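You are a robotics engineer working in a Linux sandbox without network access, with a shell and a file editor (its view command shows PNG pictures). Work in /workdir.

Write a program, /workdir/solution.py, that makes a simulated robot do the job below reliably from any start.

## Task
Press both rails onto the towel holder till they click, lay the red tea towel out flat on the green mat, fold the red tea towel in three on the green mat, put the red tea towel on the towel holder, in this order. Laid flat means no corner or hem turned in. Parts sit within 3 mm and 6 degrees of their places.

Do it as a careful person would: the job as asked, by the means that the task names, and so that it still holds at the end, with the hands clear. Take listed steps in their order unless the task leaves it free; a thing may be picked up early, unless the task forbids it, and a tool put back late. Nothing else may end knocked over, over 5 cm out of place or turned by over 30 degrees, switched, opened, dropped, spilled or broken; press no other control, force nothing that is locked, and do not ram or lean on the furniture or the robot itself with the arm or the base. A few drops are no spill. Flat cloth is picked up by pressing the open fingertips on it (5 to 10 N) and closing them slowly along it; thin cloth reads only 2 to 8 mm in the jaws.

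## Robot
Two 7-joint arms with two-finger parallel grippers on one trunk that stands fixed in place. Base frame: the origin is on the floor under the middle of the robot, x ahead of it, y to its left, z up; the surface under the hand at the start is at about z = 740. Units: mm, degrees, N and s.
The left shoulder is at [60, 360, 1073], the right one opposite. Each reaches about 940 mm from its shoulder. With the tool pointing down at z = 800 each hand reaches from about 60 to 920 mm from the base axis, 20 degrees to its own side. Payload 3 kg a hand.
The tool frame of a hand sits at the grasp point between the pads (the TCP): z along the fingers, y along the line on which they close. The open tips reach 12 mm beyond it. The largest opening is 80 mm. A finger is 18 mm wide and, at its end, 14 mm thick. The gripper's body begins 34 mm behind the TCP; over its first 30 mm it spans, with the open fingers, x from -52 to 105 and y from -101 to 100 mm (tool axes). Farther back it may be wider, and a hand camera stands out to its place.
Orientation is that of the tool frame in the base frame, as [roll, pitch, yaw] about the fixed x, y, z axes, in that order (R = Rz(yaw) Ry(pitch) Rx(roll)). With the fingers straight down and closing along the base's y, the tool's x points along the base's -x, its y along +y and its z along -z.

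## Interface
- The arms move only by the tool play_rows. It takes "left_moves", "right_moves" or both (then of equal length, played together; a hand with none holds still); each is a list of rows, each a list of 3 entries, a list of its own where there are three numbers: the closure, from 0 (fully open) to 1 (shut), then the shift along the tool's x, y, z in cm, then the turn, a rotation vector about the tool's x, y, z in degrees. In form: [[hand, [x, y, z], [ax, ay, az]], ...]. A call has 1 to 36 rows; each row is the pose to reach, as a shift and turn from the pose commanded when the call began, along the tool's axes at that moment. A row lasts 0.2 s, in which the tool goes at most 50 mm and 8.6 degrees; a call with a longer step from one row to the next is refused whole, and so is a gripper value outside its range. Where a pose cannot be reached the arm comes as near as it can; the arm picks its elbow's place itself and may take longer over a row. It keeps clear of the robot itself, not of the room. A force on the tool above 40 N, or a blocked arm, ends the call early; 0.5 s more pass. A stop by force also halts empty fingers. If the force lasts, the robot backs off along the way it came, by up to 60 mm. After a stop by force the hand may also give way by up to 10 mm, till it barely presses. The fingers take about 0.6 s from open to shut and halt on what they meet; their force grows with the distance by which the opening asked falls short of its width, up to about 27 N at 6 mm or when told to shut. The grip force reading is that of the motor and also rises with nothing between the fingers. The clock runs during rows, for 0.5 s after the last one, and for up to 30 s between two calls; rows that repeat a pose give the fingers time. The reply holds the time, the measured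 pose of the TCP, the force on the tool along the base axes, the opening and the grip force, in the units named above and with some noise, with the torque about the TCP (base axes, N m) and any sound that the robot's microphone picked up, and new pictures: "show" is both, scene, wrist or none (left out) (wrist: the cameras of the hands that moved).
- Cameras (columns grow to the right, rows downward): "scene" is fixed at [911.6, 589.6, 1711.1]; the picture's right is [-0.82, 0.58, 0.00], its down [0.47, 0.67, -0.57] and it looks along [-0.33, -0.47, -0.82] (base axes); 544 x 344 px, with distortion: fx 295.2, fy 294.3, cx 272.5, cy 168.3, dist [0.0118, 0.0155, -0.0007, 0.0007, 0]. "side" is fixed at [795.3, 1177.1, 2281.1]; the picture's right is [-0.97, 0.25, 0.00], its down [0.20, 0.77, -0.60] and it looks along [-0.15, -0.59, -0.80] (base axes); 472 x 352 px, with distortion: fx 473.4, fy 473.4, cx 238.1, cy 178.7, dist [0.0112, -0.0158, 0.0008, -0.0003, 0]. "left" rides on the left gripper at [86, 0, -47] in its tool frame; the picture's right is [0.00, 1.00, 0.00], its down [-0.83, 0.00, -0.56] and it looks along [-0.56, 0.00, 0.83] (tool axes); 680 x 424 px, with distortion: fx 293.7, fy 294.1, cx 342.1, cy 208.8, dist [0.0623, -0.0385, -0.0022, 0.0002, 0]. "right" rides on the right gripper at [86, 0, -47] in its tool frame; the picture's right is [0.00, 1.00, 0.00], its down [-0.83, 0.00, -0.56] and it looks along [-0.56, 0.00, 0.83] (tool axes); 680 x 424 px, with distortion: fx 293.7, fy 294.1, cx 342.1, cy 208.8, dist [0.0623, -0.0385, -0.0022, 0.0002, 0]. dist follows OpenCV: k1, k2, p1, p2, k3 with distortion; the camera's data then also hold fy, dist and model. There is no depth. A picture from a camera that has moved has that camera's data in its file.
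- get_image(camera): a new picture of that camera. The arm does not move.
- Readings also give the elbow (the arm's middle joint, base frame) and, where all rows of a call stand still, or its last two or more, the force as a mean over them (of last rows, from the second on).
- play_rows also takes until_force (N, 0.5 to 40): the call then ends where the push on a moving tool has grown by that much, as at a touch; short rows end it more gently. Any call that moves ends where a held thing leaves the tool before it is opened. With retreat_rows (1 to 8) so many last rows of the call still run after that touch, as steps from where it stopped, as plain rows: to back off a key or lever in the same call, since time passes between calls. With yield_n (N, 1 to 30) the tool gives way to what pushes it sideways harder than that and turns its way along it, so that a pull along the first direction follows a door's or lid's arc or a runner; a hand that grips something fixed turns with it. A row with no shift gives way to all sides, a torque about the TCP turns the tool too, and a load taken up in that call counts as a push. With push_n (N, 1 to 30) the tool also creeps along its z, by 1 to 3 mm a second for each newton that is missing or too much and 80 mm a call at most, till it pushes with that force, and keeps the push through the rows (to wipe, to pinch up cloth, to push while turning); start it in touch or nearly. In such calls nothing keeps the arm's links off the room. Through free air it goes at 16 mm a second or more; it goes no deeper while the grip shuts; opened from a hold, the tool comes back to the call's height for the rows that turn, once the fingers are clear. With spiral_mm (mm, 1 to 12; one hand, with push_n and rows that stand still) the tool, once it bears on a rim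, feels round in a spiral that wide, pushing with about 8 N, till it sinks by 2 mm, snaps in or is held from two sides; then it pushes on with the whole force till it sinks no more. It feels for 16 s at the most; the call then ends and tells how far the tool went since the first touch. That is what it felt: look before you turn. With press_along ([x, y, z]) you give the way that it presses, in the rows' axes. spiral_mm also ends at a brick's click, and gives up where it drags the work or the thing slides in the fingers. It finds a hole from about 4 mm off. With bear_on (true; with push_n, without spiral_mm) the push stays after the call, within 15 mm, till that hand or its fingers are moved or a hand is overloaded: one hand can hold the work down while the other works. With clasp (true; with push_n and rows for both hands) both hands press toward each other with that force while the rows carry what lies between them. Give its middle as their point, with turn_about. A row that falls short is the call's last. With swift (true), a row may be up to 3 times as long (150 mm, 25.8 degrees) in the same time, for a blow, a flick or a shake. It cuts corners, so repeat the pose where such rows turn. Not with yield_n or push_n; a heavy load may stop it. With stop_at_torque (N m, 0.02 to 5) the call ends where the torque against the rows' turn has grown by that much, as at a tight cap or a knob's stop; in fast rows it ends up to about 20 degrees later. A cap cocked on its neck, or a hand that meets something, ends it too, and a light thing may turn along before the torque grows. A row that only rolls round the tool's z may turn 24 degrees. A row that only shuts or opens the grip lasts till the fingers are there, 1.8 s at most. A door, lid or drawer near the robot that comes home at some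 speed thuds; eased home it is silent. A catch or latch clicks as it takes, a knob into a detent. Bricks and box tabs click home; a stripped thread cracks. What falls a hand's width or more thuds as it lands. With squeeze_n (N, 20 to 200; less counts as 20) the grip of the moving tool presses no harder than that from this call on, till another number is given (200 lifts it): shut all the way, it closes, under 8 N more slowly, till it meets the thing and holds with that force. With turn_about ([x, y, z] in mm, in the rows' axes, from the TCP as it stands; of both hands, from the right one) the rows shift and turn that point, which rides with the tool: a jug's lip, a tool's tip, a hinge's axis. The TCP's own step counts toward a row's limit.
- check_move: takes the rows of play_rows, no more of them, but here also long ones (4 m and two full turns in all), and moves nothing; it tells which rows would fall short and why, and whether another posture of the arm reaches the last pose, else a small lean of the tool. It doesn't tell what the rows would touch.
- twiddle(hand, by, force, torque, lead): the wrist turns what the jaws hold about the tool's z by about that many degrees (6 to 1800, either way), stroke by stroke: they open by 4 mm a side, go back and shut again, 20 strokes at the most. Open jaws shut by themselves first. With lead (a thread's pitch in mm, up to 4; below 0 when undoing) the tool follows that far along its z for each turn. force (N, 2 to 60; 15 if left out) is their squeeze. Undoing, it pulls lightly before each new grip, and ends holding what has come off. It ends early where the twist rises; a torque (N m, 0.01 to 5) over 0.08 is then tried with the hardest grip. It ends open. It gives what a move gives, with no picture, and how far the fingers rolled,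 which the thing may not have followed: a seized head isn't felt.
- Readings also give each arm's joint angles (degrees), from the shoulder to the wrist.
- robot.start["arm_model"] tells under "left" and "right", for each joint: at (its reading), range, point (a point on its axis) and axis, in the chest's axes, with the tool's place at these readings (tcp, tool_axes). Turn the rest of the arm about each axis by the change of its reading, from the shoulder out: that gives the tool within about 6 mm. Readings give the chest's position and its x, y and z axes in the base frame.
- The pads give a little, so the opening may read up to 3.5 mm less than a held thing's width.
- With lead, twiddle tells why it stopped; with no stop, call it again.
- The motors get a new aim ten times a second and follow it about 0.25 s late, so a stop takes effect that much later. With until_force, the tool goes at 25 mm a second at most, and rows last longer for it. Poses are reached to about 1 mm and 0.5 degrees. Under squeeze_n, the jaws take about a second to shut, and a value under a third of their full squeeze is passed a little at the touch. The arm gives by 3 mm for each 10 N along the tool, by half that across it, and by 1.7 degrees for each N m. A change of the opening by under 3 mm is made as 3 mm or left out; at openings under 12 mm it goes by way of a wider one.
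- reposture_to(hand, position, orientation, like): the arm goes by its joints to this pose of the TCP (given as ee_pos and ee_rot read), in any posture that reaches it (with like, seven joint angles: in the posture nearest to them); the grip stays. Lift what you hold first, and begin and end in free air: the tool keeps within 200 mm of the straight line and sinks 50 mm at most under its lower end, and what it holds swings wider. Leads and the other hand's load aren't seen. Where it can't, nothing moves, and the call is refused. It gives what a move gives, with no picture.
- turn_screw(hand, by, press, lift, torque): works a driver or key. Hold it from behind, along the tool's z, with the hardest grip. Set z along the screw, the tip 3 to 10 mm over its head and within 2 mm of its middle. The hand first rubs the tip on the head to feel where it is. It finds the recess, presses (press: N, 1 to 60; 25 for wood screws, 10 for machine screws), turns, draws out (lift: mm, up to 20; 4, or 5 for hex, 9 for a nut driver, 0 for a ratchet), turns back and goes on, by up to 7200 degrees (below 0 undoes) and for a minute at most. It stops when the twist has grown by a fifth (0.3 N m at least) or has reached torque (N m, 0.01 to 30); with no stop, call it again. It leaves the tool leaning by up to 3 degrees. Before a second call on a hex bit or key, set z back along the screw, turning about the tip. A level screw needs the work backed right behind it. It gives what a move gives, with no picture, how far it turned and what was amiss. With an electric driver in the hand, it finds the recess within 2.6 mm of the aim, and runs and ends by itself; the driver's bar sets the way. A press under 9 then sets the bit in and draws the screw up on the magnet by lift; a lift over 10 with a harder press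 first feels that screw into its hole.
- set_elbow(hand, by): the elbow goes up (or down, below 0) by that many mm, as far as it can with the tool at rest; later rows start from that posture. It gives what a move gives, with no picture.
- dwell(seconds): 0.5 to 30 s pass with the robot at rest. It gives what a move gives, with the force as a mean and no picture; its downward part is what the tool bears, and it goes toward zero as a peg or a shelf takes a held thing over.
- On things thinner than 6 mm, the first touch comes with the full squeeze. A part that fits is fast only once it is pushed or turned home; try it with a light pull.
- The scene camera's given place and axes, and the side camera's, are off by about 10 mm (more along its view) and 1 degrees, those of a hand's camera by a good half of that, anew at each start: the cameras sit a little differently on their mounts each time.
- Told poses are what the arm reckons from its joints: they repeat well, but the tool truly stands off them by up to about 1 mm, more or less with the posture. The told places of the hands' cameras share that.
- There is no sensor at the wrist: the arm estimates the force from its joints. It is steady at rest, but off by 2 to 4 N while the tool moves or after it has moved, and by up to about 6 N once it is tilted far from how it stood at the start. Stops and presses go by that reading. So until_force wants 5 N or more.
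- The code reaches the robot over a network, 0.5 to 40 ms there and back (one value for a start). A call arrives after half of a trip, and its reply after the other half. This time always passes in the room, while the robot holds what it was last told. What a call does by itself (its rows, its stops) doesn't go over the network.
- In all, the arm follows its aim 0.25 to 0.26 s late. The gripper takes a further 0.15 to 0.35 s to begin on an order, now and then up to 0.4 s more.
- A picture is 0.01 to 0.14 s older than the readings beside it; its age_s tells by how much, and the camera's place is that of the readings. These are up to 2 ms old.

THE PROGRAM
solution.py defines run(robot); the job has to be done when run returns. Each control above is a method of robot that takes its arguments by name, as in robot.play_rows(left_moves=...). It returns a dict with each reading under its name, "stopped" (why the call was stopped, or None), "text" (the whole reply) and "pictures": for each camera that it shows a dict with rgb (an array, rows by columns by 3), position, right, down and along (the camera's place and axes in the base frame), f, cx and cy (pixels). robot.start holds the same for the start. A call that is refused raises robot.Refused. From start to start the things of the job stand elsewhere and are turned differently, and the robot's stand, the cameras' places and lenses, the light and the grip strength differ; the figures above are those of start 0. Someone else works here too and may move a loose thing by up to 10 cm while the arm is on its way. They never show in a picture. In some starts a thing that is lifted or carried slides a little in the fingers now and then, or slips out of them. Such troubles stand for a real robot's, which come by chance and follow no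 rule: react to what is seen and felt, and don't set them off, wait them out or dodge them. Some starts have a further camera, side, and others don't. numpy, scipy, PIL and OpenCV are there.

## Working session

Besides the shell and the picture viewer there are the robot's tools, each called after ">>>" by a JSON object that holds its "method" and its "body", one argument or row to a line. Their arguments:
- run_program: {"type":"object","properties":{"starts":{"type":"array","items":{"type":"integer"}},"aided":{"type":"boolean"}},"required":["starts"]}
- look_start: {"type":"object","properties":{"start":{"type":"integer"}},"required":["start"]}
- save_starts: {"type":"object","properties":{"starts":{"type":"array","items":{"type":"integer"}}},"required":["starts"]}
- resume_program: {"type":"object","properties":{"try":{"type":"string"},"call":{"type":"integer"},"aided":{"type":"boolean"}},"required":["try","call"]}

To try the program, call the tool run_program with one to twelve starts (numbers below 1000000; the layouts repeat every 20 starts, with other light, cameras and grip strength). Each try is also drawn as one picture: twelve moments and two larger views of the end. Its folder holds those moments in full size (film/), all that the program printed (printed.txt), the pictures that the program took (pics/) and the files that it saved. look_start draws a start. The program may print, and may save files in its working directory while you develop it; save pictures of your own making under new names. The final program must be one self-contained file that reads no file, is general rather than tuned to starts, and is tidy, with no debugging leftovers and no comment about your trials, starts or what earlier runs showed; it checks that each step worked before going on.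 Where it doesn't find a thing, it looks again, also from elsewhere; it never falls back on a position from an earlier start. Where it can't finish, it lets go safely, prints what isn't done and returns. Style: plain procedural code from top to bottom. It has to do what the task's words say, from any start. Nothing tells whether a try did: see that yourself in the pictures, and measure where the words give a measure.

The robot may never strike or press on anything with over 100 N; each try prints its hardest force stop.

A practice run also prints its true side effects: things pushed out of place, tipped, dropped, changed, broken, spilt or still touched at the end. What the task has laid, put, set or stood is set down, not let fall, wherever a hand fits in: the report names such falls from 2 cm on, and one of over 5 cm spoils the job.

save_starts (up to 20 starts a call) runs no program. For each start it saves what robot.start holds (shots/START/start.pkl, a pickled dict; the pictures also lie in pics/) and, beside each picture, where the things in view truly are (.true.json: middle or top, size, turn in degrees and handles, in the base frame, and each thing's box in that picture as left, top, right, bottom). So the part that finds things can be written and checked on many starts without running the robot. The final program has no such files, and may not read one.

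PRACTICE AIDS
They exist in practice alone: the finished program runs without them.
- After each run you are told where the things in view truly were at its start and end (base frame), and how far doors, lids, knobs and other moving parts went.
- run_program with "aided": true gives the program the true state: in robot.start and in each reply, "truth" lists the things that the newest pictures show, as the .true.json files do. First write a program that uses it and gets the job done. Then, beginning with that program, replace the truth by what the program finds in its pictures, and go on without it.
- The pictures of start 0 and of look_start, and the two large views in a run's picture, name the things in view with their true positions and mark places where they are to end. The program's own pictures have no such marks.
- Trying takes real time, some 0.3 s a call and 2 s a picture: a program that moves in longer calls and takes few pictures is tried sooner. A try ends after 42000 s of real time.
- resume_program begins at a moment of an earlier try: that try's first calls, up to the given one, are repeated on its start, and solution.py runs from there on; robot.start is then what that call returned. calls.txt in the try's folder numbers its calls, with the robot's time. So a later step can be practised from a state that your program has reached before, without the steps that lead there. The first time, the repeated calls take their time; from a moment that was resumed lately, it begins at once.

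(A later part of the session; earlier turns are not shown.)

```bash
cd /workdir; cat src/50_cloth_vision.py
```

```text
# ---------------------------------------------------------------- seeing the towel

def spot_towel(view, z=TABLE + 2):
    """The towel from above: its patch, its rim and the run of its stripes."""
    middle = state['mat']['xy']
    grid = plan_grid(middle + [3 - FRONT, -660], middle + [480, 640], 1.5)
    level = levels(view, grid, z)
    red = cv2.morphologyEx((level < RED).astype(np.uint8), cv2.MORPH_OPEN, disc(3))
    patches = blobs(cv2.morphologyEx(red, cv2.MORPH_CLOSE, disc(13)), 2500)
    if not patches:
        return None
    mask = patches[0]
    blue = np.nan_to_num(plan(view, 'logs', grid, z)[..., 2])
    core = cv2.erode(red, disc(5)).astype(np.float32)
    red_blue = cv2.blur(blue * core, (31, 31)) / np.maximum(cv2.blur(core, (31, 31)), 1e-3)
    white = (blue > red_blue + 1.0) & (level < 0.25)
    mask = mask | (white & (cv2.dilate(mask.astype(np.uint8), disc(11)) > 0))
    mask = cv2.morphologyEx(mask.astype(np.uint8), cv2.MORPH_CLOSE, disc(5))
    contour = max(cv2.findContours(mask, cv2.RETR_EXTERNAL, cv2.CHAIN_APPROX_NONE)[0], key=len)
    mask = cv2.fillPoly(np.zeros_like(mask), [contour], 1)
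    rim = grid[contour[:, 0, 1], contour[:, 0, 0]]
    run = np.r_[0, np.cumsum(np.linalg.norm(np.diff(rim, axis=0), axis=1))]
    rim = np.stack([np.interp(np.arange(0, run[-1], 2.0), run, rim[:, k]) for k in (0, 1)], 1)
    slope = np.gradient(smooth(np.nan_to_num(level)))
    points = grid[mask > 0]
    return {'grid': grid, 'mask': mask, 'rim': rim, 'points': points, 'xy': points.mean(0),
            'opened': len(points) * 1.5 ** 2 / (LONG * SHORT), 'level': level, 'paleness': blue - red_blue,
            'stripes': -(slope[0] + 1j * slope[1]) ** 2 * cv2.erode(mask, disc(7)),
            'cut_off': np.isnan(level[cv2.dilate(mask, disc(7)) > 0]).sum() > 20}


def cells_of(towel, points):
    cells = np.rint((points - towel['grid'][0, 0]) / 1.5).astype(int)
    return (np.clip(cells[..., 0], 0, towel['mask'].shape[0] - 1), np.clip(cells[..., 1], 0, towel['mask'].shape[1] - 1))


def stripe_run(towel, xy, radius):
    """Heading of the stripes round a place, and how well they agree on it (0 to 1)."""
    near = towel['points'][np.linalg.norm(towel['points'] - xy, axis=1) < radius]
    votes = towel['stripes'][cells_of(towel, near)]
    return np.degrees(np.angle(votes.sum())) / 2, abs(votes.sum()) / (np.abs(votes).sum() + 1e-9)


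def true_corners(towel):
    """Corners of the rim where one hem runs with the stripes and the other across them, the squarest first.

    `along` leads along the long hem and `inward` along the short one.
    """
    rim = towel['rim']
    back, ahead = np.roll(rim, 18, 0) - rim, np.roll(rim, -18, 0) - rim
    sharpness = np.sum(back * ahead, 1) / (np.linalg.norm(back, axis=1) * np.linalg.norm(ahead, axis=1) + 1e-9)
    corners = []
    for k in np.argsort(-sharpness):
        if sharpness[k] < -0.5:
            break
        around = np.roll(rim, 26 - k, 0)[:53]
        if sharpness[k] < np.roll(sharpness, 10 - k)[:21].max():
            continue
        middles = [around[:22].mean(0), around[31:].mean(0)]
        sides = [np.linalg.eigh(np.cov(part.T))[1][:, 1] for part in (around[:22], around[31:])]
        sides = [side * np.sign(side @ (middle - rim[k])) for side, middle in zip(sides, middles)]
        if abs(sides[0] @ sides[1]) > 0.5:
            continue
        xy = middles[0] + sides[0] * np.linalg.solve(np.c_[sides[0], -sides[1]], middles[1] - middles[0])[0]
        inside = xy + 28 * (sides[0] + sides[1])
        if not towel['mask'][cells_of(towel, inside)] or np.linalg.norm(xy - rim[k]) > 9:
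            continue
        beyond = xy + np.array([20 * sides[0] - 6 * sides[1], 20 * sides[1] - 6 * sides[0]])
        if np.isnan(towel['level'][cells_of(towel, beyond)]).any():
            continue
        stripes, agreement = stripe_run(towel, inside, 30)
        long, short = sorted(sides, key=lambda side: -abs(side @ way(stripes)))
        misfit = abs(nearest_turn(heading(long) - stripes, 0)) + abs(nearest_turn(heading(short) - stripes - 90, 0))
        if misfit < KINKED and agreement > 0.55:
            inward = way(heading(long) + 90) * np.sign(way(heading(long) + 90) @ short)
            corners.append({'xy': xy, 'along': long, 'inward': inward, 'misfit': misfit})
    return sorted(corners, key=lambda corner: corner['misfit'])


def is_whole(towel, end):
    """Whether the long hem shows at this end; turned under, it leaves a stripe too near the rim."""
    edge = towel['rim'][np.argmin(np.linalg.norm(towel['rim'] - end['xy'] - 40 * end['along'], axis=1))]
    band = edge + np.arange(9, 21)[:, None, None] * end['inward'] + np.arange(-9, 10, 3)[:, None] * end['along']
    return end['misfit'] < MISSING and towel['paleness'][cells_of(towel, band)].mean(1).max() < 0.6


def outline_box(towel):
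    """Middle, length, width and heading of the smallest rectangle round the towel."""
    middle, size, angle = cv2.minAreaRect(towel['rim'].astype(np.float32))
    return np.array(middle), max(size), min(size), angle + 90 * (size[1] > size[0])


def off_mat(towel):
    """By how much the towel stands out over the mat's edge."""
    mat = state['mat']
    local = (towel['rim'] - mat['xy']) @ np.array([way(mat['yaw']), way(mat['yaw'] + 90)]).T
    return (np.abs(local) - mat['size'][:2] / 2).max()


def hem_ends(towel, corners, side):
    """The left and right end of the near (-1) or far (1) long hem of a towel that lies about along y.

    An end is a true corner if one shows there, else the outermost point, described like one.
    """
    along = way(nearest_turn(stripe_run(towel, towel['xy'], LONG)[0], 90))
    outward = side * way(heading(along) - 90)
    ends = []
    for way_out in (along, -along):
        tip = towel['rim'][np.argmax(towel['rim'] @ (way_out + 1.5 * outward))]
        fitting = [corner for corner in corners if corner['along'] @ way_out < -0.85 and corner['inward'] @ outward < -0.85
                   and np.linalg.norm(corner['xy'] - tip) < 110]
        near = towel['rim'][np.linalg.norm(towel['rim'] - tip, axis=1) < 55]
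        squared = sum(axis * (near @ axis).max() for axis in (way_out, outward))
        lacking = np.linalg.norm(near - squared, axis=1).min()
        xy, misfit = (squared, KINKED - 10 * (lacking < 9)) if lacking < 21 else (tip, MISSING)
        ends.append(fitting[0] if fitting else {'xy': xy, 'along': -way_out, 'inward': -outward, 'misfit': misfit})
    return ends


def hem_from(towel, corner, corners):
    """Both ends of the hem that leads along from a true corner into the rest of the towel."""
    offsets = towel['rim'] - corner['xy']
    tip = towel['rim'][np.argmax(offsets @ corner['along'] - 0.5 * np.abs(offsets @ corner['inward']))]
    back = unit(corner['xy'] - tip)
    fitting = [other for other in corners if np.linalg.norm(other['xy'] - tip) < 30 and other['along'] @ back > 0.8]
    inward = unit(corner['inward'] - (corner['inward'] @ back) * back)
    return [corner, fitting[0] if fitting else {'xy': tip, 'along': back, 'inward': inward, 'misfit': MISSING}]


def lies_on_top(towel, ends, angle):
    """Whether the stripes beside a hem keep their angle to it for most of its length, so that no other layer covers it."""
    hem = ends[1]['xy'] - ends[0]['xy']
    runs = [stripe_run(towel, ends[0]['xy'] + s * hem + 26 * ends[0]['inward'], 22) for s in np.linspace(0.12, 0.88, 9)]
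    return sum(agreement > 0.4 and abs(nearest_turn(run - heading(hem) - angle, 0)) < 25 for run, agreement in runs) > 6


def lies_flat(towel, kinks):
    """Whether all four corners show, that many at most with a kinked tip, and each hem is whole."""
    corners = true_corners(towel)
    ends = hem_ends(towel, corners, -1) + hem_ends(towel, corners, 1)
    spans = sorted(np.linalg.norm(a['xy'] - b['xy']) for a, b in itertools.combinations(ends, 2))
    return (all(is_whole(towel, end) for end in ends) and sum(end['misfit'] == KINKED for end in ends) <= kinks
            and spans[0] > SHORT - 27 and spans[2] > LONG - 27 and towel['opened'] > 0.91)


def lies_folded(towel, give=0):
    """Whether the outline is that of a third of the towel, give or take that much more for an end that was held."""
    _, length, breadth, _ = outline_box(towel)
    return (SHORT - 22 - give < length < SHORT + 22 and LONG / 3 - 18 < breadth < LONG / 3 + 25
            and towel['opened'] * LONG * SHORT > 0.85 * (length - give) * breadth)


def on_holder(towel):
    return np.all(np.abs(on_board(towel['rim'])).max(0) < [BOARD[0] / 2 + 25, SEAT])


def look_at_towel(robot, xy, hand='left', z=TABLE + 2):
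    """The whole towel, seen from above its middle; it is sought all over the table if need be."""
    elsewhere = [state['mat']['xy'] + [0, y] for y in (0, 330, -330)]
    towel = None
    for _ in range(5):
        towel = spot_towel(look(robot, hand, xy, 0, 470), z)
        if towel and np.linalg.norm(towel['xy'] - xy) < (45 if towel['cut_off'] else 110):
            break
        if not towel and not elsewhere:
            break
        xy = towel['xy'] if towel else elsewhere.pop(0)
        hand = 'left' if xy[1] > -130 else 'right'
    return towel


def work_place():
    """Where the towel is spread: on the mat, or farther out if the hands would be cramped at its near hem."""
    return np.array([max(state['mat']['xy'][0], 575), state['mat']['xy'][1]])


def holder_aside():
    return state['board']['xy'][1] < clear_place()[1] + 35


def clear_of_holder(xy, yaw):
    """Whether a hand that pinches there keeps its fingers off the board and its body off the rails."""
    board = state['board']
    local = (np.reshape(xy, (-1, 2)) - board['xy']) @ np.array([way(board['yaw']), way(board['yaw'] + 90)]).T
    clear = np.all(np.abs(local) < [105, 45], 1) | np.any(np.abs(local) > np.array(BOARD[:2]) / 2 + 48, 1)
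    return clear & ~over_rails(xy, yaw, 62)


def pinch_poses(spots):
    """For each hand the pose with its fingertips on the cloth at (xy, yaw), and by how much reach and room fall short."""
    options = {hand: [pose(hand)] for hand in HANDS if holds(hand)}
    for hand, (xy, yaw) in spots.items():
        touch = at(xy, surface(xy) + 4)
        options[hand] = [(touch - 12 * axes[:, 2] + [0, 0, 9 * abs(axes[2, 0])], axes)
                         for _, axes in pitchings(hand, touch, yaw)]
    poses, miss = easiest(options)
    return {hand: poses[hand] for hand in spots}, miss


def pinch_spot(towel, hand, wanted, yaw, freedom=0):
    """The place and yaw nearest to the wanted ones at which both open fingertips land on cloth."""
    near = towel['points'][np.linalg.norm(towel['points'] - wanted, axis=1) < 130][::3]
    best = None
    for turn in np.arange(-freedom, freedom + 1, 15):
        tips = np.array([a * way(yaw + turn) + b * way(yaw + turn + 90) for a in (-7, 7) for b in (-37, -31, 0, 31, 37)])
        fits = towel['mask'][cells_of(towel, near[:, None] + tips)].all(1) & clear_of_holder(near, yaw + turn) & may_press(hand, near)
        costs = np.where(fits, np.linalg.norm(near - wanted, axis=1) + 0.08 * abs(turn), np.inf)
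        if fits.any() and (best is None or costs.min() < best[0]):
            spot = near[costs.argmin()], yaw + turn
            if within_turn(hand, *spot) and pinch_poses({hand: spot})[1] < 13:
                best = costs.min(), spot


def tip_spot(towel, hand, tip, depth):
    """Where one hand can pinch the towel at a point of its rim, or None."""
    tip = towel['rim'][np.argmin(np.linalg.norm(towel['rim'] - tip, axis=1))]
    inward = unit(towel['points'][np.linalg.norm(towel['points'] - tip, axis=1) < 60].mean(0) - tip)
    spot = pinch_spot(towel, hand, tip + depth * inward, easy_yaw(hand, tip), 75)
    return spot if spot and clear_of_other(hand, spot[0]) else None


def first_tip(towel, spurned):
    """A hand and the tip it can pinch that is likeliest a corner of one layer, or None.

    Shape and stripes decide, and tips on the left, away from the holder, are preferred.
    """
    rim = towel['rim']
    sharpness = np.linalg.norm(rim - (np.roll(rim, 22, 0) + np.roll(rim, -22, 0)) / 2, axis=1)
    tips = [(sharpness[k], rim[k]) for k in range(len(rim)) if sharpness[k] == np.roll(sharpness, 8 - k)[:17].max()]
    tips += [(36 - corner['misfit'] / 2, corner['xy']) for corner in true_corners(towel)]
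    tips.sort(key=lambda tip: -tip[0] - 60 * stripe_run(towel, tip[1], 130)[1] - 0.1 * np.linalg.norm(tip[1] - towel['xy'])
              - 0.12 * tip[1][1])
    for (_, tip), hand in itertools.product(tips, HANDS):
        spot = all(np.linalg.norm(tip - xy) > 70 for xy in spurned) and tip_spot(towel, hand, tip, 5)
        if spot and np.linalg.norm(spot[0] - tip) < 70:
            return hand, tip
    return None


def visible_hems(towel):
    """The two ends and the full length of each hem that shows; the short ones count only while much is still bunched."""
    corners = true_corners(towel)
    crosswise = [dict(corner, along=corner['inward'], inward=corner['along']) for corner in corners]
    hems = [(hem_from(towel, corner, corners), LONG) for corner in corners if corner['misfit'] < 18]
    hems += [(hem_from(towel, corner, crosswise), SHORT) for corner in crosswise if towel['opened'] < OPEN + 0.1]
    hems = [(ends, length) for ends, length in hems if towel['opened'] > BUNCHED and lies_on_top(towel, ends, 90 * (length == SHORT))]
    hems += [(hem_ends(towel, corners, side), LONG) for side in (-1, 1) if towel['opened'] > OPEN]
    return [(ends, length) for ends, length in hems if 0.65 * length < np.linalg.norm(ends[0]['xy'] - ends[1]['xy']) < length + 15]


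def choose_hem(towel, last_way):
    """Pinches at both ends of the hem that is fittest to lay the towel from, its length and the way along x, or None.

    The pinches gather the other hems, and the way keeps the same face up.
    """
    choices = []
    for (ends, length), order in itertools.product(visible_hems(towel), (1, -1)):
        ends = ends[::order]
        hem = ends[0]['xy'] - ends[1]['xy']
        facing = nearest_turn(heading(hem) - 90, 0, 360)
        onward = -np.sign(ends[0]['inward'] @ way(facing))
        if abs(facing) > 115 or length == SHORT and onward > 0:
            continue
        wanted = [end['xy'] + 10 * end['along'] + 41 * end['inward'] for end in ends]
        spots = {hand: pinch_spot(towel, hand, xy, heading(end['along'])) for hand, xy, end in zip(HANDS, wanted, ends)}
        if all(spots.values()) and pinch_poses(spots)[1] < 20:
            astray = max(np.linalg.norm(spot[0] - xy) for spot, xy in zip(spots.values(), wanted))
            merit = min(np.linalg.norm(hem), length - 30) - astray / 2 - sum(end['misfit'] for end in ends) - pinch_poses(spots)[1]
            if length == LONG:
                merit -= 150 * (onward == last_way) + 10 * onward + 20 * sum(not is_whole(towel, end) for end in ends)
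            if astray < 90:
                choices.append((merit + 100 * (length == SHORT), spots, length, onward))
    return max(choices, key=lambda choice: choice[0])[1:] if choices else None


def hem_to_draw(towel, middle, last_way):
    """Where to press on the long hem that lies farthest inside its place round a middle, and the shifts to take it there.

    Pressing would fix a hem that is turned under, so only a whole one counts.
    """
    yaw, corners, choices = state['mat']['yaw'], true_corners(towel), []
    for side in (-1, 1):
        ends = hem_ends(towel, corners, side)
        hem = ends[0]['xy'] - ends[1]['xy']
        if np.linalg.norm(hem) > LONG - 25 and abs(heading(hem) - 90) < 20 and all(is_whole(towel, end) for end in ends):
            place = middle + side * (SHORT / 2 + 4) * way(yaw)
            place[1] = np.clip(place[1], *np.mean([end['xy'][1] for end in ends]) + [-30, 30])
            shifts = {hand: place + out * np.linalg.norm(hem) / 2 * way(yaw + 90) - end['xy']
                      for hand, end, out in zip(HANDS, ends, (1, -1))}
            spots = {hand: (end['xy'] + 62 * end['along'] + 12 * end['inward'], heading(hem) - 90) for hand, end in zip(HANDS, ends)}
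            room = side * np.mean([shift[0] for shift in shifts.values()])
            if room > 8 and towel['opened'] > OPEN:
                choices.append((room + 60 * (side == -last_way), spots, shifts))
    return max(choices, key=lambda choice: choice[0])[1:] if choices else None


def fold_pinches(towel):
    """Pairs of pinches at both long hems, a third of the way along them, the easiest first."""
    middle, length, _, angle = outline_box(towel)
    across, choices = way(nearest_turn(angle + 90, 0)), []
    for third in (middle - length / 6 * way(angle), middle + length / 6 * way(angle)):
        strip = (towel['points'][np.abs((towel['points'] - third) @ way(angle)) < 5] - third) @ across
        near, far = third + strip.min() * across, third + strip.max() * across
        for order in (1, -1):
            spots = {hand: pinch_spot(towel, hand, xy + 10 * way_in, heading(way_in))
                     for hand, (xy, way_in) in zip(HANDS[::order], ((near, across), (far, -across)))}
            if all(spot and abs((spot[0] - third) @ way(angle)) < 8 for spot in spots.values()):
                choices.append((pinch_poses(spots)[1] + order * (near[1] + far[1]) / 200, spots))
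    return [spots for _, spots in sorted(choices, key=lambda choice: choice[0])]
```

```bash
cd /workdir; cat src/40_rails.py
```

```text
# ---------------------------------------------------------------- finding the workplace

def survey(robot):
    """Finds mat and holder, and learns from their edges how each hand's camera sits."""
    for x, spread_y in ((520, 280), (430, 200), (620, 330)):
        go(robot, left=viewpoint('left', (x, spread_y), 0, 480), right=viewpoint('right', (x, -spread_y), 0, 480))
        views = {hand: [photo(robot, hand)] for hand in HANDS}
        if all([learn_tints(views[hand][0]) for hand in HANDS]):
            mat, board = spot_mat([views[hand][0] for hand in HANDS]), spot_board(views['right'][0])
            if mat and board:
                break
    else:
        return False
    beside = mat['xy'] + [0, 190]
    for turn, height, left_yaw in ((0, 400, -85), (90, 330, 35)):
        go(robot, left=viewpoint('left', beside, left_yaw, 320),
           right=viewpoint('right', board['xy'], nearest_turn(board['yaw'] + turn, FROM_INSIDE), height))
        for hand in HANDS:
            views[hand].append(photo(robot, hand))
    latest = spot_board(views['right'][-1])
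    unmoved = latest and np.linalg.norm(latest['xy'] - board['xy']) < 22
    fit_boxes(views['right'], [mat, latest] if unmoved else [mat], (16, 8, 4), calibrate=True)
    fit_boxes(views['left'], [dict(mat)], (16, 8, 4), calibrate=True)
    state['mat'], state['board'], state['rails'] = mat, latest or board, []
    return True


def board_under(rails):
    """Where the board is if both rails stand in their places on it, since they hide its sides then."""
    if len(rails) != 2:
        return None
    yaw = (rails[0]['yaw'] + nearest_turn(rails[1]['yaw'], rails[0]['yaw'])) / 2
    apart = rails[0]['xy'] - rails[1]['xy']
    if abs(apart @ way(yaw)) > 8 or abs(np.linalg.norm(apart) - 2 * SEAT) > 9 or abs(yaw - rails[0]['yaw']) > 2:
        return None
    return dict(state['board'], xy=(rails[0]['xy'] + rails[1]['xy']) / 2, yaw=yaw)


def look_at_holder(robot):
    """Measures the board and the rails on or beside it anew; False if the board can't be seen from anywhere."""
    settled = 0
    for turn, height in ((90, 355), (90, 385), (0, 450), (90, 500), (90, 370)):
        known = state['board']
        view = look(robot, 'right', known['xy'], nearest_turn(known['yaw'] + turn, FROM_INSIDE), height)
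        rails = spot_rails(view, known['xy'])
        board = board_under(rails)
        if not board:
            board = spot_board(view)
            if not board:
                continue
            fit_boxes([view], [board], (8, 4))
        board['yaw'] = nearest_turn(board['yaw'], known['yaw'])
        state['board'] = board
        if np.linalg.norm(board['xy'] - known['xy']) < 20:
            state['rails'], settled = rails, settled + 1
            if len(rails) == 2 or settled == 3:
                break
    return settled > 0


# ---------------------------------------------------------------- the rails

def on_board(xy):
    """A place along and across the holder's axis."""
    board = state['board']
    return (xy - board['xy']) @ np.array([way(board['yaw']), way(board['yaw'] + 90)]).T


def surface(xy):
    return BOARD_TOP if np.all(np.abs(on_board(xy)) < np.array(BOARD[:2]) / 2) else TABLE


def stands(rail):
    """Whether the bar is as high as it is on its feet."""
    return rail['z'] > surface(rail['xy']) + FOOT - 1


def seat_of(rail):
    """1 or -1 for a rail that stands at one of its two places, else 0."""
    along, across = on_board(rail['xy'])
    skew = nearest_turn(rail['yaw'] - state['board']['yaw'], 0)
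    there = abs(along) < 12 and abs(abs(across) - SEAT) < 10 and abs(skew) < 6 and stands(rail)
    return int(np.sign(across)) if there else 0


def room_at_wall(xy, yaw):
    """The gap between the wall and the body of a gripper that stands there."""
    body = [xy[1] - x * way(yaw)[1] + y * way(yaw + 90)[1] for x, y in ((-52, 0), (105, 0), (0, -104), (0, 104))]
    return min(body) - state['mat']['xy'][1] + WALL


def take_bar(robot, hand, rail, offset, yaw, z):
    """Grips a rail's bar from above, `offset` from its middle toward `yaw`, unless it has been moved."""
    xy, axes = rail['xy'] + offset * way(yaw), down(yaw)
    if room_at_wall(xy, yaw) < 0 or not go(robot, **{hand: (at(xy, 885), axes, 44)}):
        return False
    again = dict(rail)
    fit_boxes([photo(robot, hand)], [again], (14, 6))
    shift = again['xy'] - rail['xy']
    if again['support'] < 0.2 or abs(shift @ way(yaw + 90)) > 6 or abs(shift @ way(yaw)) > 22:
        return False
    travel(robot, **{hand: [(at(xy, z + 28), axes)]})
    travel(robot, step=8, until_force=10, **{hand: [(at(xy, z), axes)]})
    if pose(hand)[0][2] < z + 4:
        play(robot, {hand: [(at(xy, z), axes, 0)]})
        if 14 < gap(hand) < 22:
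            return True
    let_go(robot, [hand], 44)
    return False


def set_down(robot, hand, lowest):
    """Lowers what the hand holds till it bears, and tells the height reached."""
    position, axes = pose(hand)
    travel(robot, step=4, until_force=6, **{hand: [(at(position, lowest), axes)]})
    return pose(hand)[0][2]


def press_home(robot, clicks, forces):
    """Pushes the held rail straight down till there have been more than that many clicks."""
    for force in forces:
        if state['clicks'] == clicks and gap('right') > 10:
            play(robot, {'right': [pose('right') + (0,)] * 7}, push_n=force)


def take_standing(robot, rail):
    yaw = nearest_turn(rail['yaw'], easy_yaw('right', rail['xy']))
    return take_bar(robot, 'right', rail, 0, yaw, SEATED - BOARD_TOP + surface(rail['xy']))


def mount_rail(robot, rail, side):
    """Sets a standing rail over one row of pegs, feels for them, and presses it home; True if it clicked."""
    board = state['board']
    if not take_standing(robot, rail):
        return False
    clicks = state['clicks']
    start, axes = pose('right')
    seat = board['xy'] + side * SEAT * way(board['yaw'] + 90)
    seat_yaw = nearest_turn(board['yaw'], yaw_of(axes))
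    height = SEATED + (36 if side * on_board(rail['xy'])[1] > 0 else 72)
    route = [(at(start, height), axes)]
    for along, across, turn in FEELING:
        xy, axes = seat + along * way(seat_yaw) + across * way(seat_yaw + 90), down(seat_yaw + turn)
        if travel(robot, step=25, rest=1, right=route + [(at(xy, height), axes)]) and gap('right') > 10:
            height = set_down(robot, 'right', SEATED - 18)
            sunk = height < SEATED + 6
            press_home(robot, clicks, (22, 30, 30) if sunk else (22,))
            if sunk or state['clicks'] > clicks:
                break
        if gap('right') < 10:
            break
        height = pose('right')[0][2] + 9
        route = [(at(pose('right')[0], height), axes)]
    else:
        beside = seat - side * 50 * way(board['yaw'] + 90)
        travel(robot, step=20, right=[(at(seat, height + 20), axes), (at(beside, height + 20), axes)])
        set_down(robot, 'right', SEATED - 18)
    let_go(robot, ['right'], 44)
    return state['clicks'] > clicks


def stand_up(robot, rail):
    """Passes a rail that lies on its side to the left hand, which takes it from behind and stands it on the mat."""
    feet = heading(rail['feet'])
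    yaw = nearest_turn(feet + 90, easy_yaw('right', rail['xy']))
    offset = -95 * np.sign(way(yaw) @ way(feet + 90))
    if not take_bar(robot, 'right', rail, offset, yaw, max(rail['z'], surface(rail['xy']) + 14)):
        return
    middle = np.array([min(state['mat']['xy'][0], 520) + 40, state['mat']['xy'][1] + 40, 860])
    tip = Rotation.from_euler('y', 30, degrees=True).as_matrix()
    giving = middle + [0, -95, 0], tip @ down(nearest_turn(yaw - feet, 0, 360))
    taking = Rotation.from_euler('y', -60, degrees=True).as_matrix() @ down(-90)
    grip = middle + [0, 95, 0]
    position, axes = pose('right')
    travel(robot, step=30, right=[(at(position, 845), axes), giving])
    if gap('right') > 10:
        travel(robot, left=[(grip - 110 * taking[:, 2] + [0, 90, 30], taking, 60), (grip - 60 * taking[:, 2], taking)])
        travel(robot, step=10, until_force=10, left=[(grip + 2 * taking[:, 2], taking)])
        play(robot, {'left': [pose('left') + (0,)]})
    if gap('right') > 10 and not 14 < gap('left') < 22:
        play(robot, {'left': [pose('left') + (60,)]})
        travel(robot, left=[(grip - 80 * taking[:, 2], taking), parked('left')])
        travel(robot, step=30, right=[(at(position, 845), axes), (position + [0, 0, 10], axes)])
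        set_down(robot, 'right', position[2] - 3)
        let_go(robot, ['right'], 44)
        return
    play(robot, {'right': [pose('right') + (60,)]})
    travel(robot, right=[(giving[0] - 70 * giving[1][:, 2], giving[1]), parked('right')])
    if gap('left') > 10:
        standing = TABLE + FOOT + BAR[2] / 2
        travel(robot, step=30, left=[(at(grip, 850), down(-90)), (at(grip, standing + 12), down(-90))])
        set_down(robot, 'left', standing - 10)
        let_go(robot, ['left'], 50)


def holder_reach():
    """How far the rails and the board stand out from the holder's middle along y."""
    extent = np.abs([way(state['board']['yaw'])[1], way(state['board']['yaw'] + 90)[1]])
    return extent @ [BAR[0] / 2, SEAT + BAR[1] / 2], extent @ BOARD[:2] / 2


def diagonals():
    """From the holder's middle to the two feet of one rail."""
    yaw = state['board']['yaw']
    return np.array([along * FEET * way(yaw) + SEAT * way(yaw + 90) for along in (1, -1)])


def pull_plan(shift):
    """Of the two pulls along diagonals that add up to a shift, the handier one: start, way to the foot, pull, tool axes."""
    board, plans = state['board'], []
    for diagonal, share in zip(diagonals(), np.linalg.solve(diagonals().T, shift)):
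        normal, pull = board['yaw'] + 90 * np.sign(share), share * diagonal
        start = board['xy'] + np.sign(share) * diagonal - 31 * way(normal)
        on_table = board['xy'][0] + pull[0] - state['mat']['xy'][0] + FRONT - 120
        for yaw, pitch in ((normal, -20), (normal + 180, 20)):
            room = min(min(room_at_wall(xy, yaw), spare_reach('right', at(xy, BOARD_TOP + 18), down(yaw, pitch)),
                           148 - abs(nearest_turn(yaw - easy_yaw('right', xy), 0, 360))) for xy in (start, start + pull))
            plans.append(((np.linalg.norm(pull) > 10, min(room, on_table)), (start, way(normal), pull, down(yaw, pitch))))
    return max(plans, key=lambda item: item[0])[1]


def slide_holder(robot, xy):
    """Draws the holder over the table by the foot of a rail, low down where that doesn't prise it off; True once seen at xy.

    It follows the foot without turning if the pull runs along the line from its middle.
    """
    state.setdefault('home', state['board']['xy'])
    for _ in range(6):
        board = state['board']
        if np.linalg.norm(xy - board['xy']) < 18 or state['popped']:
            break
        start, outward, pull, axes = pull_plan(xy - board['xy'])
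        mounted = np.sign(outward @ way(board['yaw'] + 90)) in [seat_of(rail) for rail in state['rails']]
        start, foot = (at(start + along * outward, BOARD_TOP + 18) for along in (0, 12))
        if go_alone(robot, 'right', (at(start, 835), axes, 12 if mounted else 5)):
            travel(robot, step=8, until_force=8, right=[(start, axes)])
        if np.linalg.norm(pose('right')[0] - start) < 4:
            travel(robot, step=6, until_force=14, right=[(foot, axes), (foot + at(pull + 6 * unit(pull), 0), axes)])
            board['xy'] = board['xy'] + (pose('right')[0] - foot)[:2]
        position = pose('right')[0] - at(12 * outward, 0)
        travel(robot, step=20, right=[(position, axes), (at(position, 850), axes)])
        if not look_at_holder(robot):
            return False
    return np.linalg.norm(xy - state['board']['xy']) < 35


def slid_to(y):
    """A place for the holder at that y, along a diagonal as far as the table and the reach allow."""
    x, diagonal = state['board']['xy'][0], max(diagonals(), key=lambda line: abs(line[1]))
    drifted = x + (y - state['board']['xy'][1]) * diagonal[0] / diagonal[1]
    return np.array([np.clip(drifted, min(x, state['mat']['xy'][0] - 50), max(x, 720)), y])


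def draw_from_wall(robot, rail, distance):
    """Makes room beside a rail that has fallen by the wall, and slides it out to where it can be gripped."""
    if surface(rail['xy']) == TABLE:
        slide_holder(robot, slid_to(max(state['board']['xy'][1], state['mat']['xy'][1] - WALL + 430)))
    if room_at_wall(rail['xy'], -90) > -8:
        press_and_slide(robot, at(rail['xy'], surface(rail['xy']) + BAR[2] + 13), down(-90, -12), distance * way(90), 14, 6)


def look_for_rails(robot):
    """Both rails, on the holder or, failing that, with one of them on the mat or by the wall."""
    if look_at_holder(robot) and len(state['rails']) == 2:
        return state['rails']
    rails = []
    board, mat = state['board']['xy'], state['mat']['xy']
    for xy, yaw, height in ((board, 0, 400), (mat, 0, 400), (np.array([board[0], mat[1] - WALL + 160]), -60, 330)):
        for rail in spot_rails(look(robot, 'right', xy, yaw, height), xy) if len(rails) < 2 else []:
            if all(np.linalg.norm(rail['xy'] - other['xy']) > 15 for other in rails):
                rails.append(rail)
    return rails


def mount_rails(robot):
    """Clicks both rails on, also if they slip or fall on the way or have popped off again; True when both are on."""
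    clicked = state['clicked']
    for _ in range(14):
        rails = look_for_rails(robot)
        seats = [seat_of(rail) for rail in rails]
        if len(rails) == 2:
            clicked &= set(seats)
        if state['popped']:
            state['popped'] = False
            for rail, seat in zip(rails, seats):
                if seat in clicked and take_standing(robot, rail):
                    press_home(robot, state['clicks'], (22, 30))
                    let_go(robot, ['right'], 44)
            continue
        if len(clicked) == 2:
            return True
        waiting = [(rail, seat) for rail, seat in zip(rails, seats) if seat not in clicked]
        if not waiting:
            continue
        rail, seat = max(waiting, key=lambda item: (stands(item[0]), item[1] != 0))
        room = min(room_at_wall(rail['xy'] + along * way(rail['yaw']), nearest_turn(rail['yaw'], easy_yaw('right', rail['xy'])))
                   for along in (-95, 95))
        if not stands(rail) and room < 0:
            draw_from_wall(robot, rail, 25 - room)
        elif not stands(rail):
            stand_up(robot, rail)
        else:
            others = [on_board(other['xy'])[1] for other in rails if other is not rail]
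            side = seat or -sum(seats) or (1 if on_board(rail['xy'])[1] > np.mean(others or [0]) else -1)
            if mount_rail(robot, rail, side):
                clicked.add(side)
    return False


def move_holder(robot, xy):
    """Slides the holder to a place and sees to it that its rails are still on."""
    for _ in range(4):
        if state['popped'] and not mount_rails(robot):
            break
        arrived = slide_holder(robot, xy)
        if not state['popped']:
            return arrived
    return False


def clear_place():
    """Where the holder leaves the hands and the towel room on the mat."""
    middle = state['mat']['xy'][1]
    rails, plate = holder_reach()
    y = max(min(middle - 335 - rails, middle - 265 - plate), middle - WALL + 24 + plate)
    return slid_to(min(y, state['board']['xy'][1]))
```

```bash
cd /workdir; cat src/30_vision.py; cat build.sh; cat dev/exp_lay.py; ls runs 2>/dev/null | tail; ls
```

```text
# ---------------------------------------------------------------- pictures

def camera(view, correction=None):
    """Place and axes of a hand camera, with the error of its mount taken out."""
    error = state['mount'][view['hand']] if correction is None else correction
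    axes = np.array([view['right'], view['down'], view['along']], float)
    return view['position'] + error[:3] @ axes, Rotation.from_rotvec(error[3:], degrees=True).as_matrix() @ axes


def project(view, points, correction=None):
    place, axes = camera(view, correction)
    q = (np.reshape(points, (-1, 3)) - place) @ axes.T
    depth = np.maximum(q[:, 2], 0.5 * np.hypot(q[:, 0], q[:, 1]) + 1e-6)
    x, y = q[:, 0] / depth, q[:, 1] / depth
    k1, k2, p1, p2, k3 = view['dist']
    r2 = np.minimum(x * x + y * y, 2.2)
    stretch = 1 + k1 * r2 + k2 * r2 ** 2 + k3 * r2 ** 3
    u = view['f'] * (x * stretch + 2 * p1 * x * y + p2 * (r2 + 2 * x * x)) + view['cx']
    v = view['fy'] * (y * stretch + p1 * (r2 + 2 * y * y) + 2 * p2 * x * y) + view['cy']
    return np.c_[u, v]


def sample(image, pixels):
    pixels = np.asarray(pixels, np.float32)
    return cv2.remap(image, pixels[..., 0], pixels[..., 1], cv2.INTER_LINEAR,
                     borderMode=cv2.BORDER_CONSTANT, borderValue=(np.nan,) * 3)


def make_view(picture, hand, position, axes, width):
    """Adds `tint`, a green-against-magenta index that shade leaves alone, blank where the fingers show."""
    view = dict(picture, hand=hand)
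    view.setdefault('fy', view['f'])
    view.setdefault('dist', np.zeros(5))
    logs = np.log(cv2.GaussianBlur(np.asarray(view['rgb'], np.float32), (0, 0), 0.7) + 4)
    hidden = np.zeros(logs.shape[:2], np.uint8)
    for side in (1, -1):
        finger = np.array([[x, side * (width / 2 + y), z] for x in (-10, 10) for y, z in
                           ((-1, 12), (15, 12), (-1, -36), (30, -36))])
        hull = cv2.convexHull(project(view, position + finger @ axes.T).astype(np.int32))
        cv2.fillConvexPoly(hidden, hull, 1)
    logs[cv2.dilate(hidden, np.ones((25, 25))) > 0] = np.nan
    view['logs'] = logs
    view['tint'] = 2 * logs[..., 1] - logs[..., 0] - logs[..., 2]
    return view


def plan_grid(low, high, step):
    xs, ys = np.arange(low[0], high[0], step), np.arange(low[1], high[1], step)
    return np.stack(np.meshgrid(xs, ys, indexing='ij'), -1)


def plan(view, layer, grid, z):
    """A layer of the picture as seen from straight above, true for what lies at height z."""
    points = np.concatenate([grid, np.full(grid.shape[:2] + (1,), z)], -1)
    return sample(view[layer], project(view, points).reshape(grid.shape))


def smooth(image):
    return cv2.GaussianBlur(image, (3, 3), 0)


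def disc(size):
    return cv2.getStructuringElement(cv2.MORPH_ELLIPSE, (size, size))


def blobs(mask, least):
    """Masks of the connected patches of at least that many cells, the largest first."""
    count, labels, stats, _ = cv2.connectedComponentsWithStats(mask.astype(np.uint8))
    order = sorted(range(1, count), key=lambda k: -stats[k, 4])
    return [labels == k for k in order if stats[k, 4] >= least]


def learn_tints(view):
    """Notes the tints of table and mat, which set the scale for this camera."""
    tint = plan(view, 'tint', plan_grid((330, -500), (780, 500), 5), TABLE)
    tint = tint[np.isfinite(tint)]
    green = np.median(tint[tint > np.percentile(tint, 95) - 0.15])
    wood = tint[np.abs(tint - (green - 0.37)) < 0.08]
    if len(wood) < 0.1 * len(tint):
        return False
    state['tints'][view['hand']] = np.median(wood), green
    return True


def levels(view, grid, z):
    """Tint from above on the scale of table 0 and mat 1: the board is 0.3, a rail -0.6, the towel -2."""
    wood, green = state['tints'][view['hand']]
    return (plan(view, 'tint', grid, z) - wood) / (green - wood)


# ---------------------------------------------------------------- rigid things

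def make_box(xy, z, yaw, size, edge, swell):
    """`edge` is 1 where the tint falls on leaving the thing, -1 where it rises, 0 where it may do either.

    `swell` is by how many pixels blur makes the thing look larger than it is.
    """
    return {'xy': np.array(xy, float), 'z': z, 'yaw': yaw, 'size': np.array(size), 'edge': edge, 'swell': swell}


def box_points(box, local):
    turn = np.array([way(box['yaw']), way(box['yaw'] + 90)])
    return np.c_[box['xy'] + local[:, :2] @ turn, box['z'] + local[:, 2]]


def find_edges(view, box, reach):
    """Points of the box's outline, the pixels where the picture has an edge near them, and its normals."""
    corners = np.array([[a, b, c] for a in (-.5, .5) for b in (-.5, .5) for c in (-.5, .5)]) * box['size']
    place, _ = camera(view)
    rays = box_points(box, corners) - place
    ring = corners[cv2.convexHull((1000 * rays[:, :2] / rays[:, 2:]).astype(np.float32), returnPoints=False)[:, 0]]
    local, onward = [], []
    for a, b in zip(ring, np.roll(ring, -1, 0)):
        length = np.linalg.norm(b - a)
        if length > 10 and abs(b[2] - a[2]) < 1:
            for s in np.linspace(5, length - 5, max(int(length / 7), 5)):
                local.append(a + (b - a) * s / length)
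                onward.append((b - a) / length)
    local, onward = np.array(local), np.array(onward)
    pixels = project(view, box_points(box, local))
    along = project(view, box_points(box, local + onward)) - pixels
    along /= np.maximum(np.linalg.norm(along, axis=1, keepdims=True), 1e-9)
    normals = along[:, ::-1] * [1, -1]
    inward = project(view, box_points(box, 0.98 * local)) - pixels
    normals *= -np.sign(np.sum(normals * inward, 1, keepdims=True))
    steps = np.arange(-reach - 2, reach + 2.1, 0.5)
    profile = np.mean([sample(view['tint'], (pixels + k * along)[:, None] + steps[None, :, None] * normals[:, None])
                       for k in (-2, -1, 0, 1, 2)], 0)
    fall = profile[:, :-6] - profile[:, 6:]
    fall = np.nan_to_num(fall * box['edge'] if box['edge'] else np.abs(fall))
    best = np.clip(fall.argmax(1), 1, fall.shape[1] - 2)
    rows = np.arange(len(best))
    before, peak, after = (fall[rows, best + k] for k in (-1, 0, 1))
    offset = steps[3:-3][best] + 0.25 * (before - after) / np.minimum(before - 2 * peak + after, -1e-6)
    wood, green = state['tints'][view['hand']]
    good = np.isfinite(profile).all(1) & (peak >= np.maximum(before, after))
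    good &= peak > (0.22 if box['edge'] else 0.07) * (green - wood)
    if box['edge'] >= 0:
        good &= np.nan_to_num(profile).min(1) > wood - 0.3 * (green - wood)
    return local[good], (pixels + offset[:, None] * normals)[good], normals[good]


def fit_boxes(views, boxes, reaches, calibrate=False, free_height=False):
    """Moves the boxes, and the camera's mount if asked, till their outlines meet the edges in the views."""
    hand = views[0]['hand']
    for reach in reaches:
        seen = [(view, k) + find_edges(view, box, reach) for view in views for k, box in enumerate(boxes)]
        mount = state['mount'][hand]

        def moved(x, k):
            box, change = boxes[k], x[6 + 5 * k:]
            return dict(box, xy=box['xy'] + change[:2], yaw=box['yaw'] + change[2],
                        z=box['z'] + change[3] * free_height, swell=box['swell'] + change[4] * free_height)

        def misses(x, view, k, local, pixels, normals):
            box = moved(x, k)
            shown = project(view, box_points(box, local), mount + x[:6] * calibrate)
            return np.sum((shown - pixels) * normals, 1) + box['swell']

        def residuals(x):
            priors = [(mount + x[:6]) * calibrate / [5, 5, 5, 0.6, 0.6, 0.6], x * 0.01]
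            return np.concatenate([misses(x, *s) for s in seen] + priors)

        x = least_squares(residuals, np.zeros(6 + 5 * len(boxes)), loss='cauchy', f_scale=max(reach / 6, 0.7),
                          max_nfev=25).x
        support = [sum(int(np.sum(np.abs(misses(x, *s)) < 1.5)) for s in seen if s[1] == k) for k in range(len(boxes))]
        fitted = [moved(x, k) for k in range(len(boxes))]
        for box, new, count in zip(boxes, fitted, support):
            box.update(new, support=count * 7 / (2 * len(views) * (box['size'][0] + box['size'][1])))
        state['mount'][hand] = mount + x[:6] * calibrate


def best_rectangle(image, contrast, grid, size, yaws):
    """Share of its rim that shows, place and yaw of the rectangle at whose rim the image falls off most evenly."""
    step = grid[1, 0, 0] - grid[0, 0, 0]
    slope = np.nan_to_num(2 * np.array(np.gradient(image)))
    slope = (slope / np.maximum(np.hypot(*slope), contrast)).astype(np.float32)
    half = int(np.hypot(size[0], size[1]) / 2 / step) + 2
    cells = plan_grid((-half, -half), (half + 1, half + 1), 1) * step
    best = (-np.inf, None, None)
    for yaw in yaws:
        along, across = cells @ way(yaw), cells @ way(yaw + 90)
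        past_end, past_side = np.abs(along) - size[0] / 2, np.abs(across) - size[1] / 2
        rim = np.abs(np.maximum(past_end, past_side)) < step
        outward = np.where((past_end > past_side)[..., None], np.sign(along)[..., None] * way(yaw),
                           np.sign(across)[..., None] * way(yaw + 90))
        score = -sum(cv2.filter2D(slope[k], -1, outward[..., k] * rim / rim.sum(), borderType=cv2.BORDER_CONSTANT)
                     for k in (0, 1))
        cell = np.unravel_index(score.argmax(), score.shape)
        if score[cell] > best[0]:
            best = (score[cell], grid[cell], yaw)
    return best


def spot_mat(views):
    grid = plan_grid((150, -650), (950, 650), 6)
    green = np.fmax.reduce([np.clip(levels(view, grid, TABLE), 0.45, 0.8) for view in views])
    score, xy, yaw = best_rectangle(smooth(green), 0.15, grid, MAT, np.arange(-20, 21, 2.0))
    return make_box(xy, TABLE, yaw, MAT, 1, -0.5) if score > 0.3 else None


def spot_board(view):
    grid = plan_grid((150, -900), (1000, 350), 4)
    level = levels(view, grid, BOARD_TOP)
    rails, green = (cv2.dilate(mask.astype(np.uint8), disc(3)) > 0 for mask in (level < -0.3, level > 0.65))
    level[green], level[rails] = 0, np.nan
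    score, xy, yaw = best_rectangle(np.maximum(smooth(level), 0), 0.08, grid, BOARD, np.arange(0, 180, 3.0))
    return make_box(xy, BOARD_TOP - BOARD[2] / 2, yaw, BOARD, 0, 0.6) if score > 0.33 else None


def spot_rails(view, around):
    """The rails' bars near a place; `feet` is the way to which a bar that lies on its side has its feet."""
    grid = plan_grid(around - 330, around + 330, 1.5)
    level = levels(view, grid, BAR_HEIGHT)
    cloth = cv2.dilate(cv2.morphologyEx((level < RED).astype(np.uint8), cv2.MORPH_CLOSE, disc(11)), disc(5))
    dark = cv2.morphologyEx(((level < -0.28) & (cloth == 0)).astype(np.uint8), cv2.MORPH_OPEN, disc(5))
    rails = []
    for blob in blobs(dark, 800):
        points = grid[cv2.morphologyEx(blob.astype(np.uint8), cv2.MORPH_OPEN, disc(7)) > 0]
        if not 600 < len(points) < 4200:
            continue
        axis = np.linalg.eigh(np.cov(points.T))[1][:, 1]
        side = np.array([-axis[1], axis[0]])
        along, across = points @ axis, points @ side
        xy = axis * (along.min() + along.max()) / 2 + side * np.median(across)
        past_ends = xy + np.outer([-1, 1], axis) * (np.ptp(along) / 2 + 7)
        if not 160 < np.ptp(along) < 250 or np.ptp(across) > 70 or np.isnan(levels(view, past_ends[None], BAR_HEIGHT)).any():
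            continue
        place, _ = camera(view)
        scale = (BAR[0] + 2.5) / np.ptp(along)
        rough = make_box(place[:2] + (xy - place[:2]) * scale, place[2] + (BAR_HEIGHT - place[2]) * scale,
                         heading(axis), BAR, -1, -0.7)
        rough['feet'] = side * np.sign(across.mean() - np.median(across))
        fine = dict(rough)
        fit_boxes([view], [fine], (6, 3), free_height=True)
        agreed = fine['support'] > 0.7 and np.linalg.norm(fine['xy'] - rough['xy']) < 5 and abs(fine['z'] - rough['z']) < 13
        rail = dict(fine, z=(fine['z'] + rough['z']) / 2) if agreed else rough
        if TABLE - 5 < rail['z'] < BAR_HEIGHT + 25:
            rails.append(rail)
    return rails
#!/bin/bash
# build.sh [dev [run-file]]
cd /workdir
if [ "$1" = dev ]; then
  { cat src/[1-8]*.py; cat ${2:-src/90_run.py}; echo "TRACE = 'survey look_at_holder take_bar mount_rail stand_up draw_from_wall slide_holder pull_plan look_at_towel hem_to_draw draw_hem move_holder choose_hem pinch grip_tip grip_corner take_other_end hang_and_trail hang hang_and_lay open_out lay_flat fold_towel lies_flat lies_folded scoop lay_end carry_stack stow_towel on_holder do_job'.split()"; cat dev/hooks.py; } > solution.py
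else cat src/[1-9]*.py > solution.py; fi
python3 -m py_compile solution.py && wc -l solution.py

# ======== landing experiment
_rng = np.random.default_rng(); _D.update(exp=0, P=None); K_LAYS = 8
def _pick():
    _D['P'] = {k: int(_rng.choice(v)) for k, v in dict(b=(16, 30), f=(25, 60), h=(19, 23), t=(0, 35), u=(0, 1), d=(41, 52)).items()}
_pick()
_lay_flat = lay_flat
def lay_flat(robot, length, onward, y):
    if length != LONG: return _lay_flat(robot, length, onward, y)
    P = _D['P']; b, f, h, t, u, d = (P[k] for k in 'bfhtud')
    _log('LAY', P, onward)
    end = np.array([work_place()[0] + onward * SHORT / 2, y])
    half = hang(robot, CAMERAS_OUT, end + [onward * (b - f - 245 - t), 0], TABLE + 280, LONG / 2 - 8)
    places = [(end + [onward * along, 0], TABLE + up, half, 0) for along, up in ((b - f, d + 18), (4 - f, 26), (-f, 19), (8 - f, h), (0, h))]
    ok = bool(half) and carry_both(robot, CAMERAS_OUT, places[:1], step=35) and carry_both(robot, CAMERAS_OUT, places[1:], step=12)
    if ok and u:
        here = {hand: pose(hand) for hand in HANDS}
        steps = [(0, 19 - h, 0)] * 4 + [(28 * s, 19 - h, 56 * s) for s in (0.25, 0.5, 0.75, 1)] + [(28 + 14 * s, 19 - h, 56) for s in (0.33, 0.67, 1, 1)]
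        play(robot, {hand: [(position + [onward * shift, 0, up], axes, width) for shift, up, width in steps] for hand, (position, axes) in here.items()}, push_n=6)
        lift_off(robot, HANDS)
    _log('LAID', ok); _D['exp'] += 1; _pick()
def spread_towel(robot, xy):
    last_way, lays, open_lays, draws, spurned = 0, 0, 0, 0, []
    while state['readings']['time_s'] < PATIENCE and state['cramped'] > CRAMPED - 110:
        towel = look_at_towel(robot, xy)
        testing = _D['exp'] < K_LAYS and _tm.time() - _D['t0'] < LIMIT - 3000
        really = towel and lies_flat(towel, 0)
        if towel: _log('STATE', bool(really), '%.2f' % towel['opened'])
        flat = really and not testing
        if not towel or flat and off_mat(towel) < 2:
            return towel
        if not holder_aside() and np.linalg.norm(towel['xy'] - state['board']['xy']) > 200:
            if not move_holder(robot, clear_place()):
                break
            continue
        may_draw = holder_aside() and (draws < 1 and not really if testing else draws < 2 + 2 * flat)
        may_lay = holder_aside() and lays < (12 if towel['opened'] > OPEN else 4)
        drawing = may_draw and hem_to_draw(towel, state['mat']['xy'] if flat else work_place(), last_way)
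        hem = may_lay and not drawing and choose_hem(towel, last_way)
        xy = towel['xy']
        if drawing:
            draw_hem(robot, *drawing)
            draws += 1
        elif hem:
            spots, length, onward = hem
            lays, draws = lays + 1, 0
            if pinch(robot, spots, 56):
                y = work_place()[1] if length == LONG and towel['opened'] > OPEN else max(work_place()[1], 0)
                lay_flat(robot, length, onward, y)
                last_way, xy = onward * (length == LONG), np.array([work_place()[0] + 20, y + 20])
        else:
            last_way, lays, draws = 0, 0, 0
            hand = take_first_tip(robot, towel, spurned)
            if hand:
                open_out(robot, hand)
                xy = np.array([work_place()[0] + 20, 50])
        put_down(robot)
    return None
_cb = carry_both
def carry_both(robot, turns, places, **o):
    folding = len(places) == len(FOLDING) and o.get('step') == 20
    if folding: peek(robot, 'hung %s' % _fmt(between_hands()))
    r = _cb(robot, turns, places, **o)
    if folding: peek(robot, 'folded %s' % _fmt(between_hands()))
    return r
057_start142
057_start143
057_start144
057_start147
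057_start148
057_start149
057_start150
057_start153
057_start158
057_start159
__pycache__
build.sh
dev
pics
runs
shots
solution.py
src
start0
```

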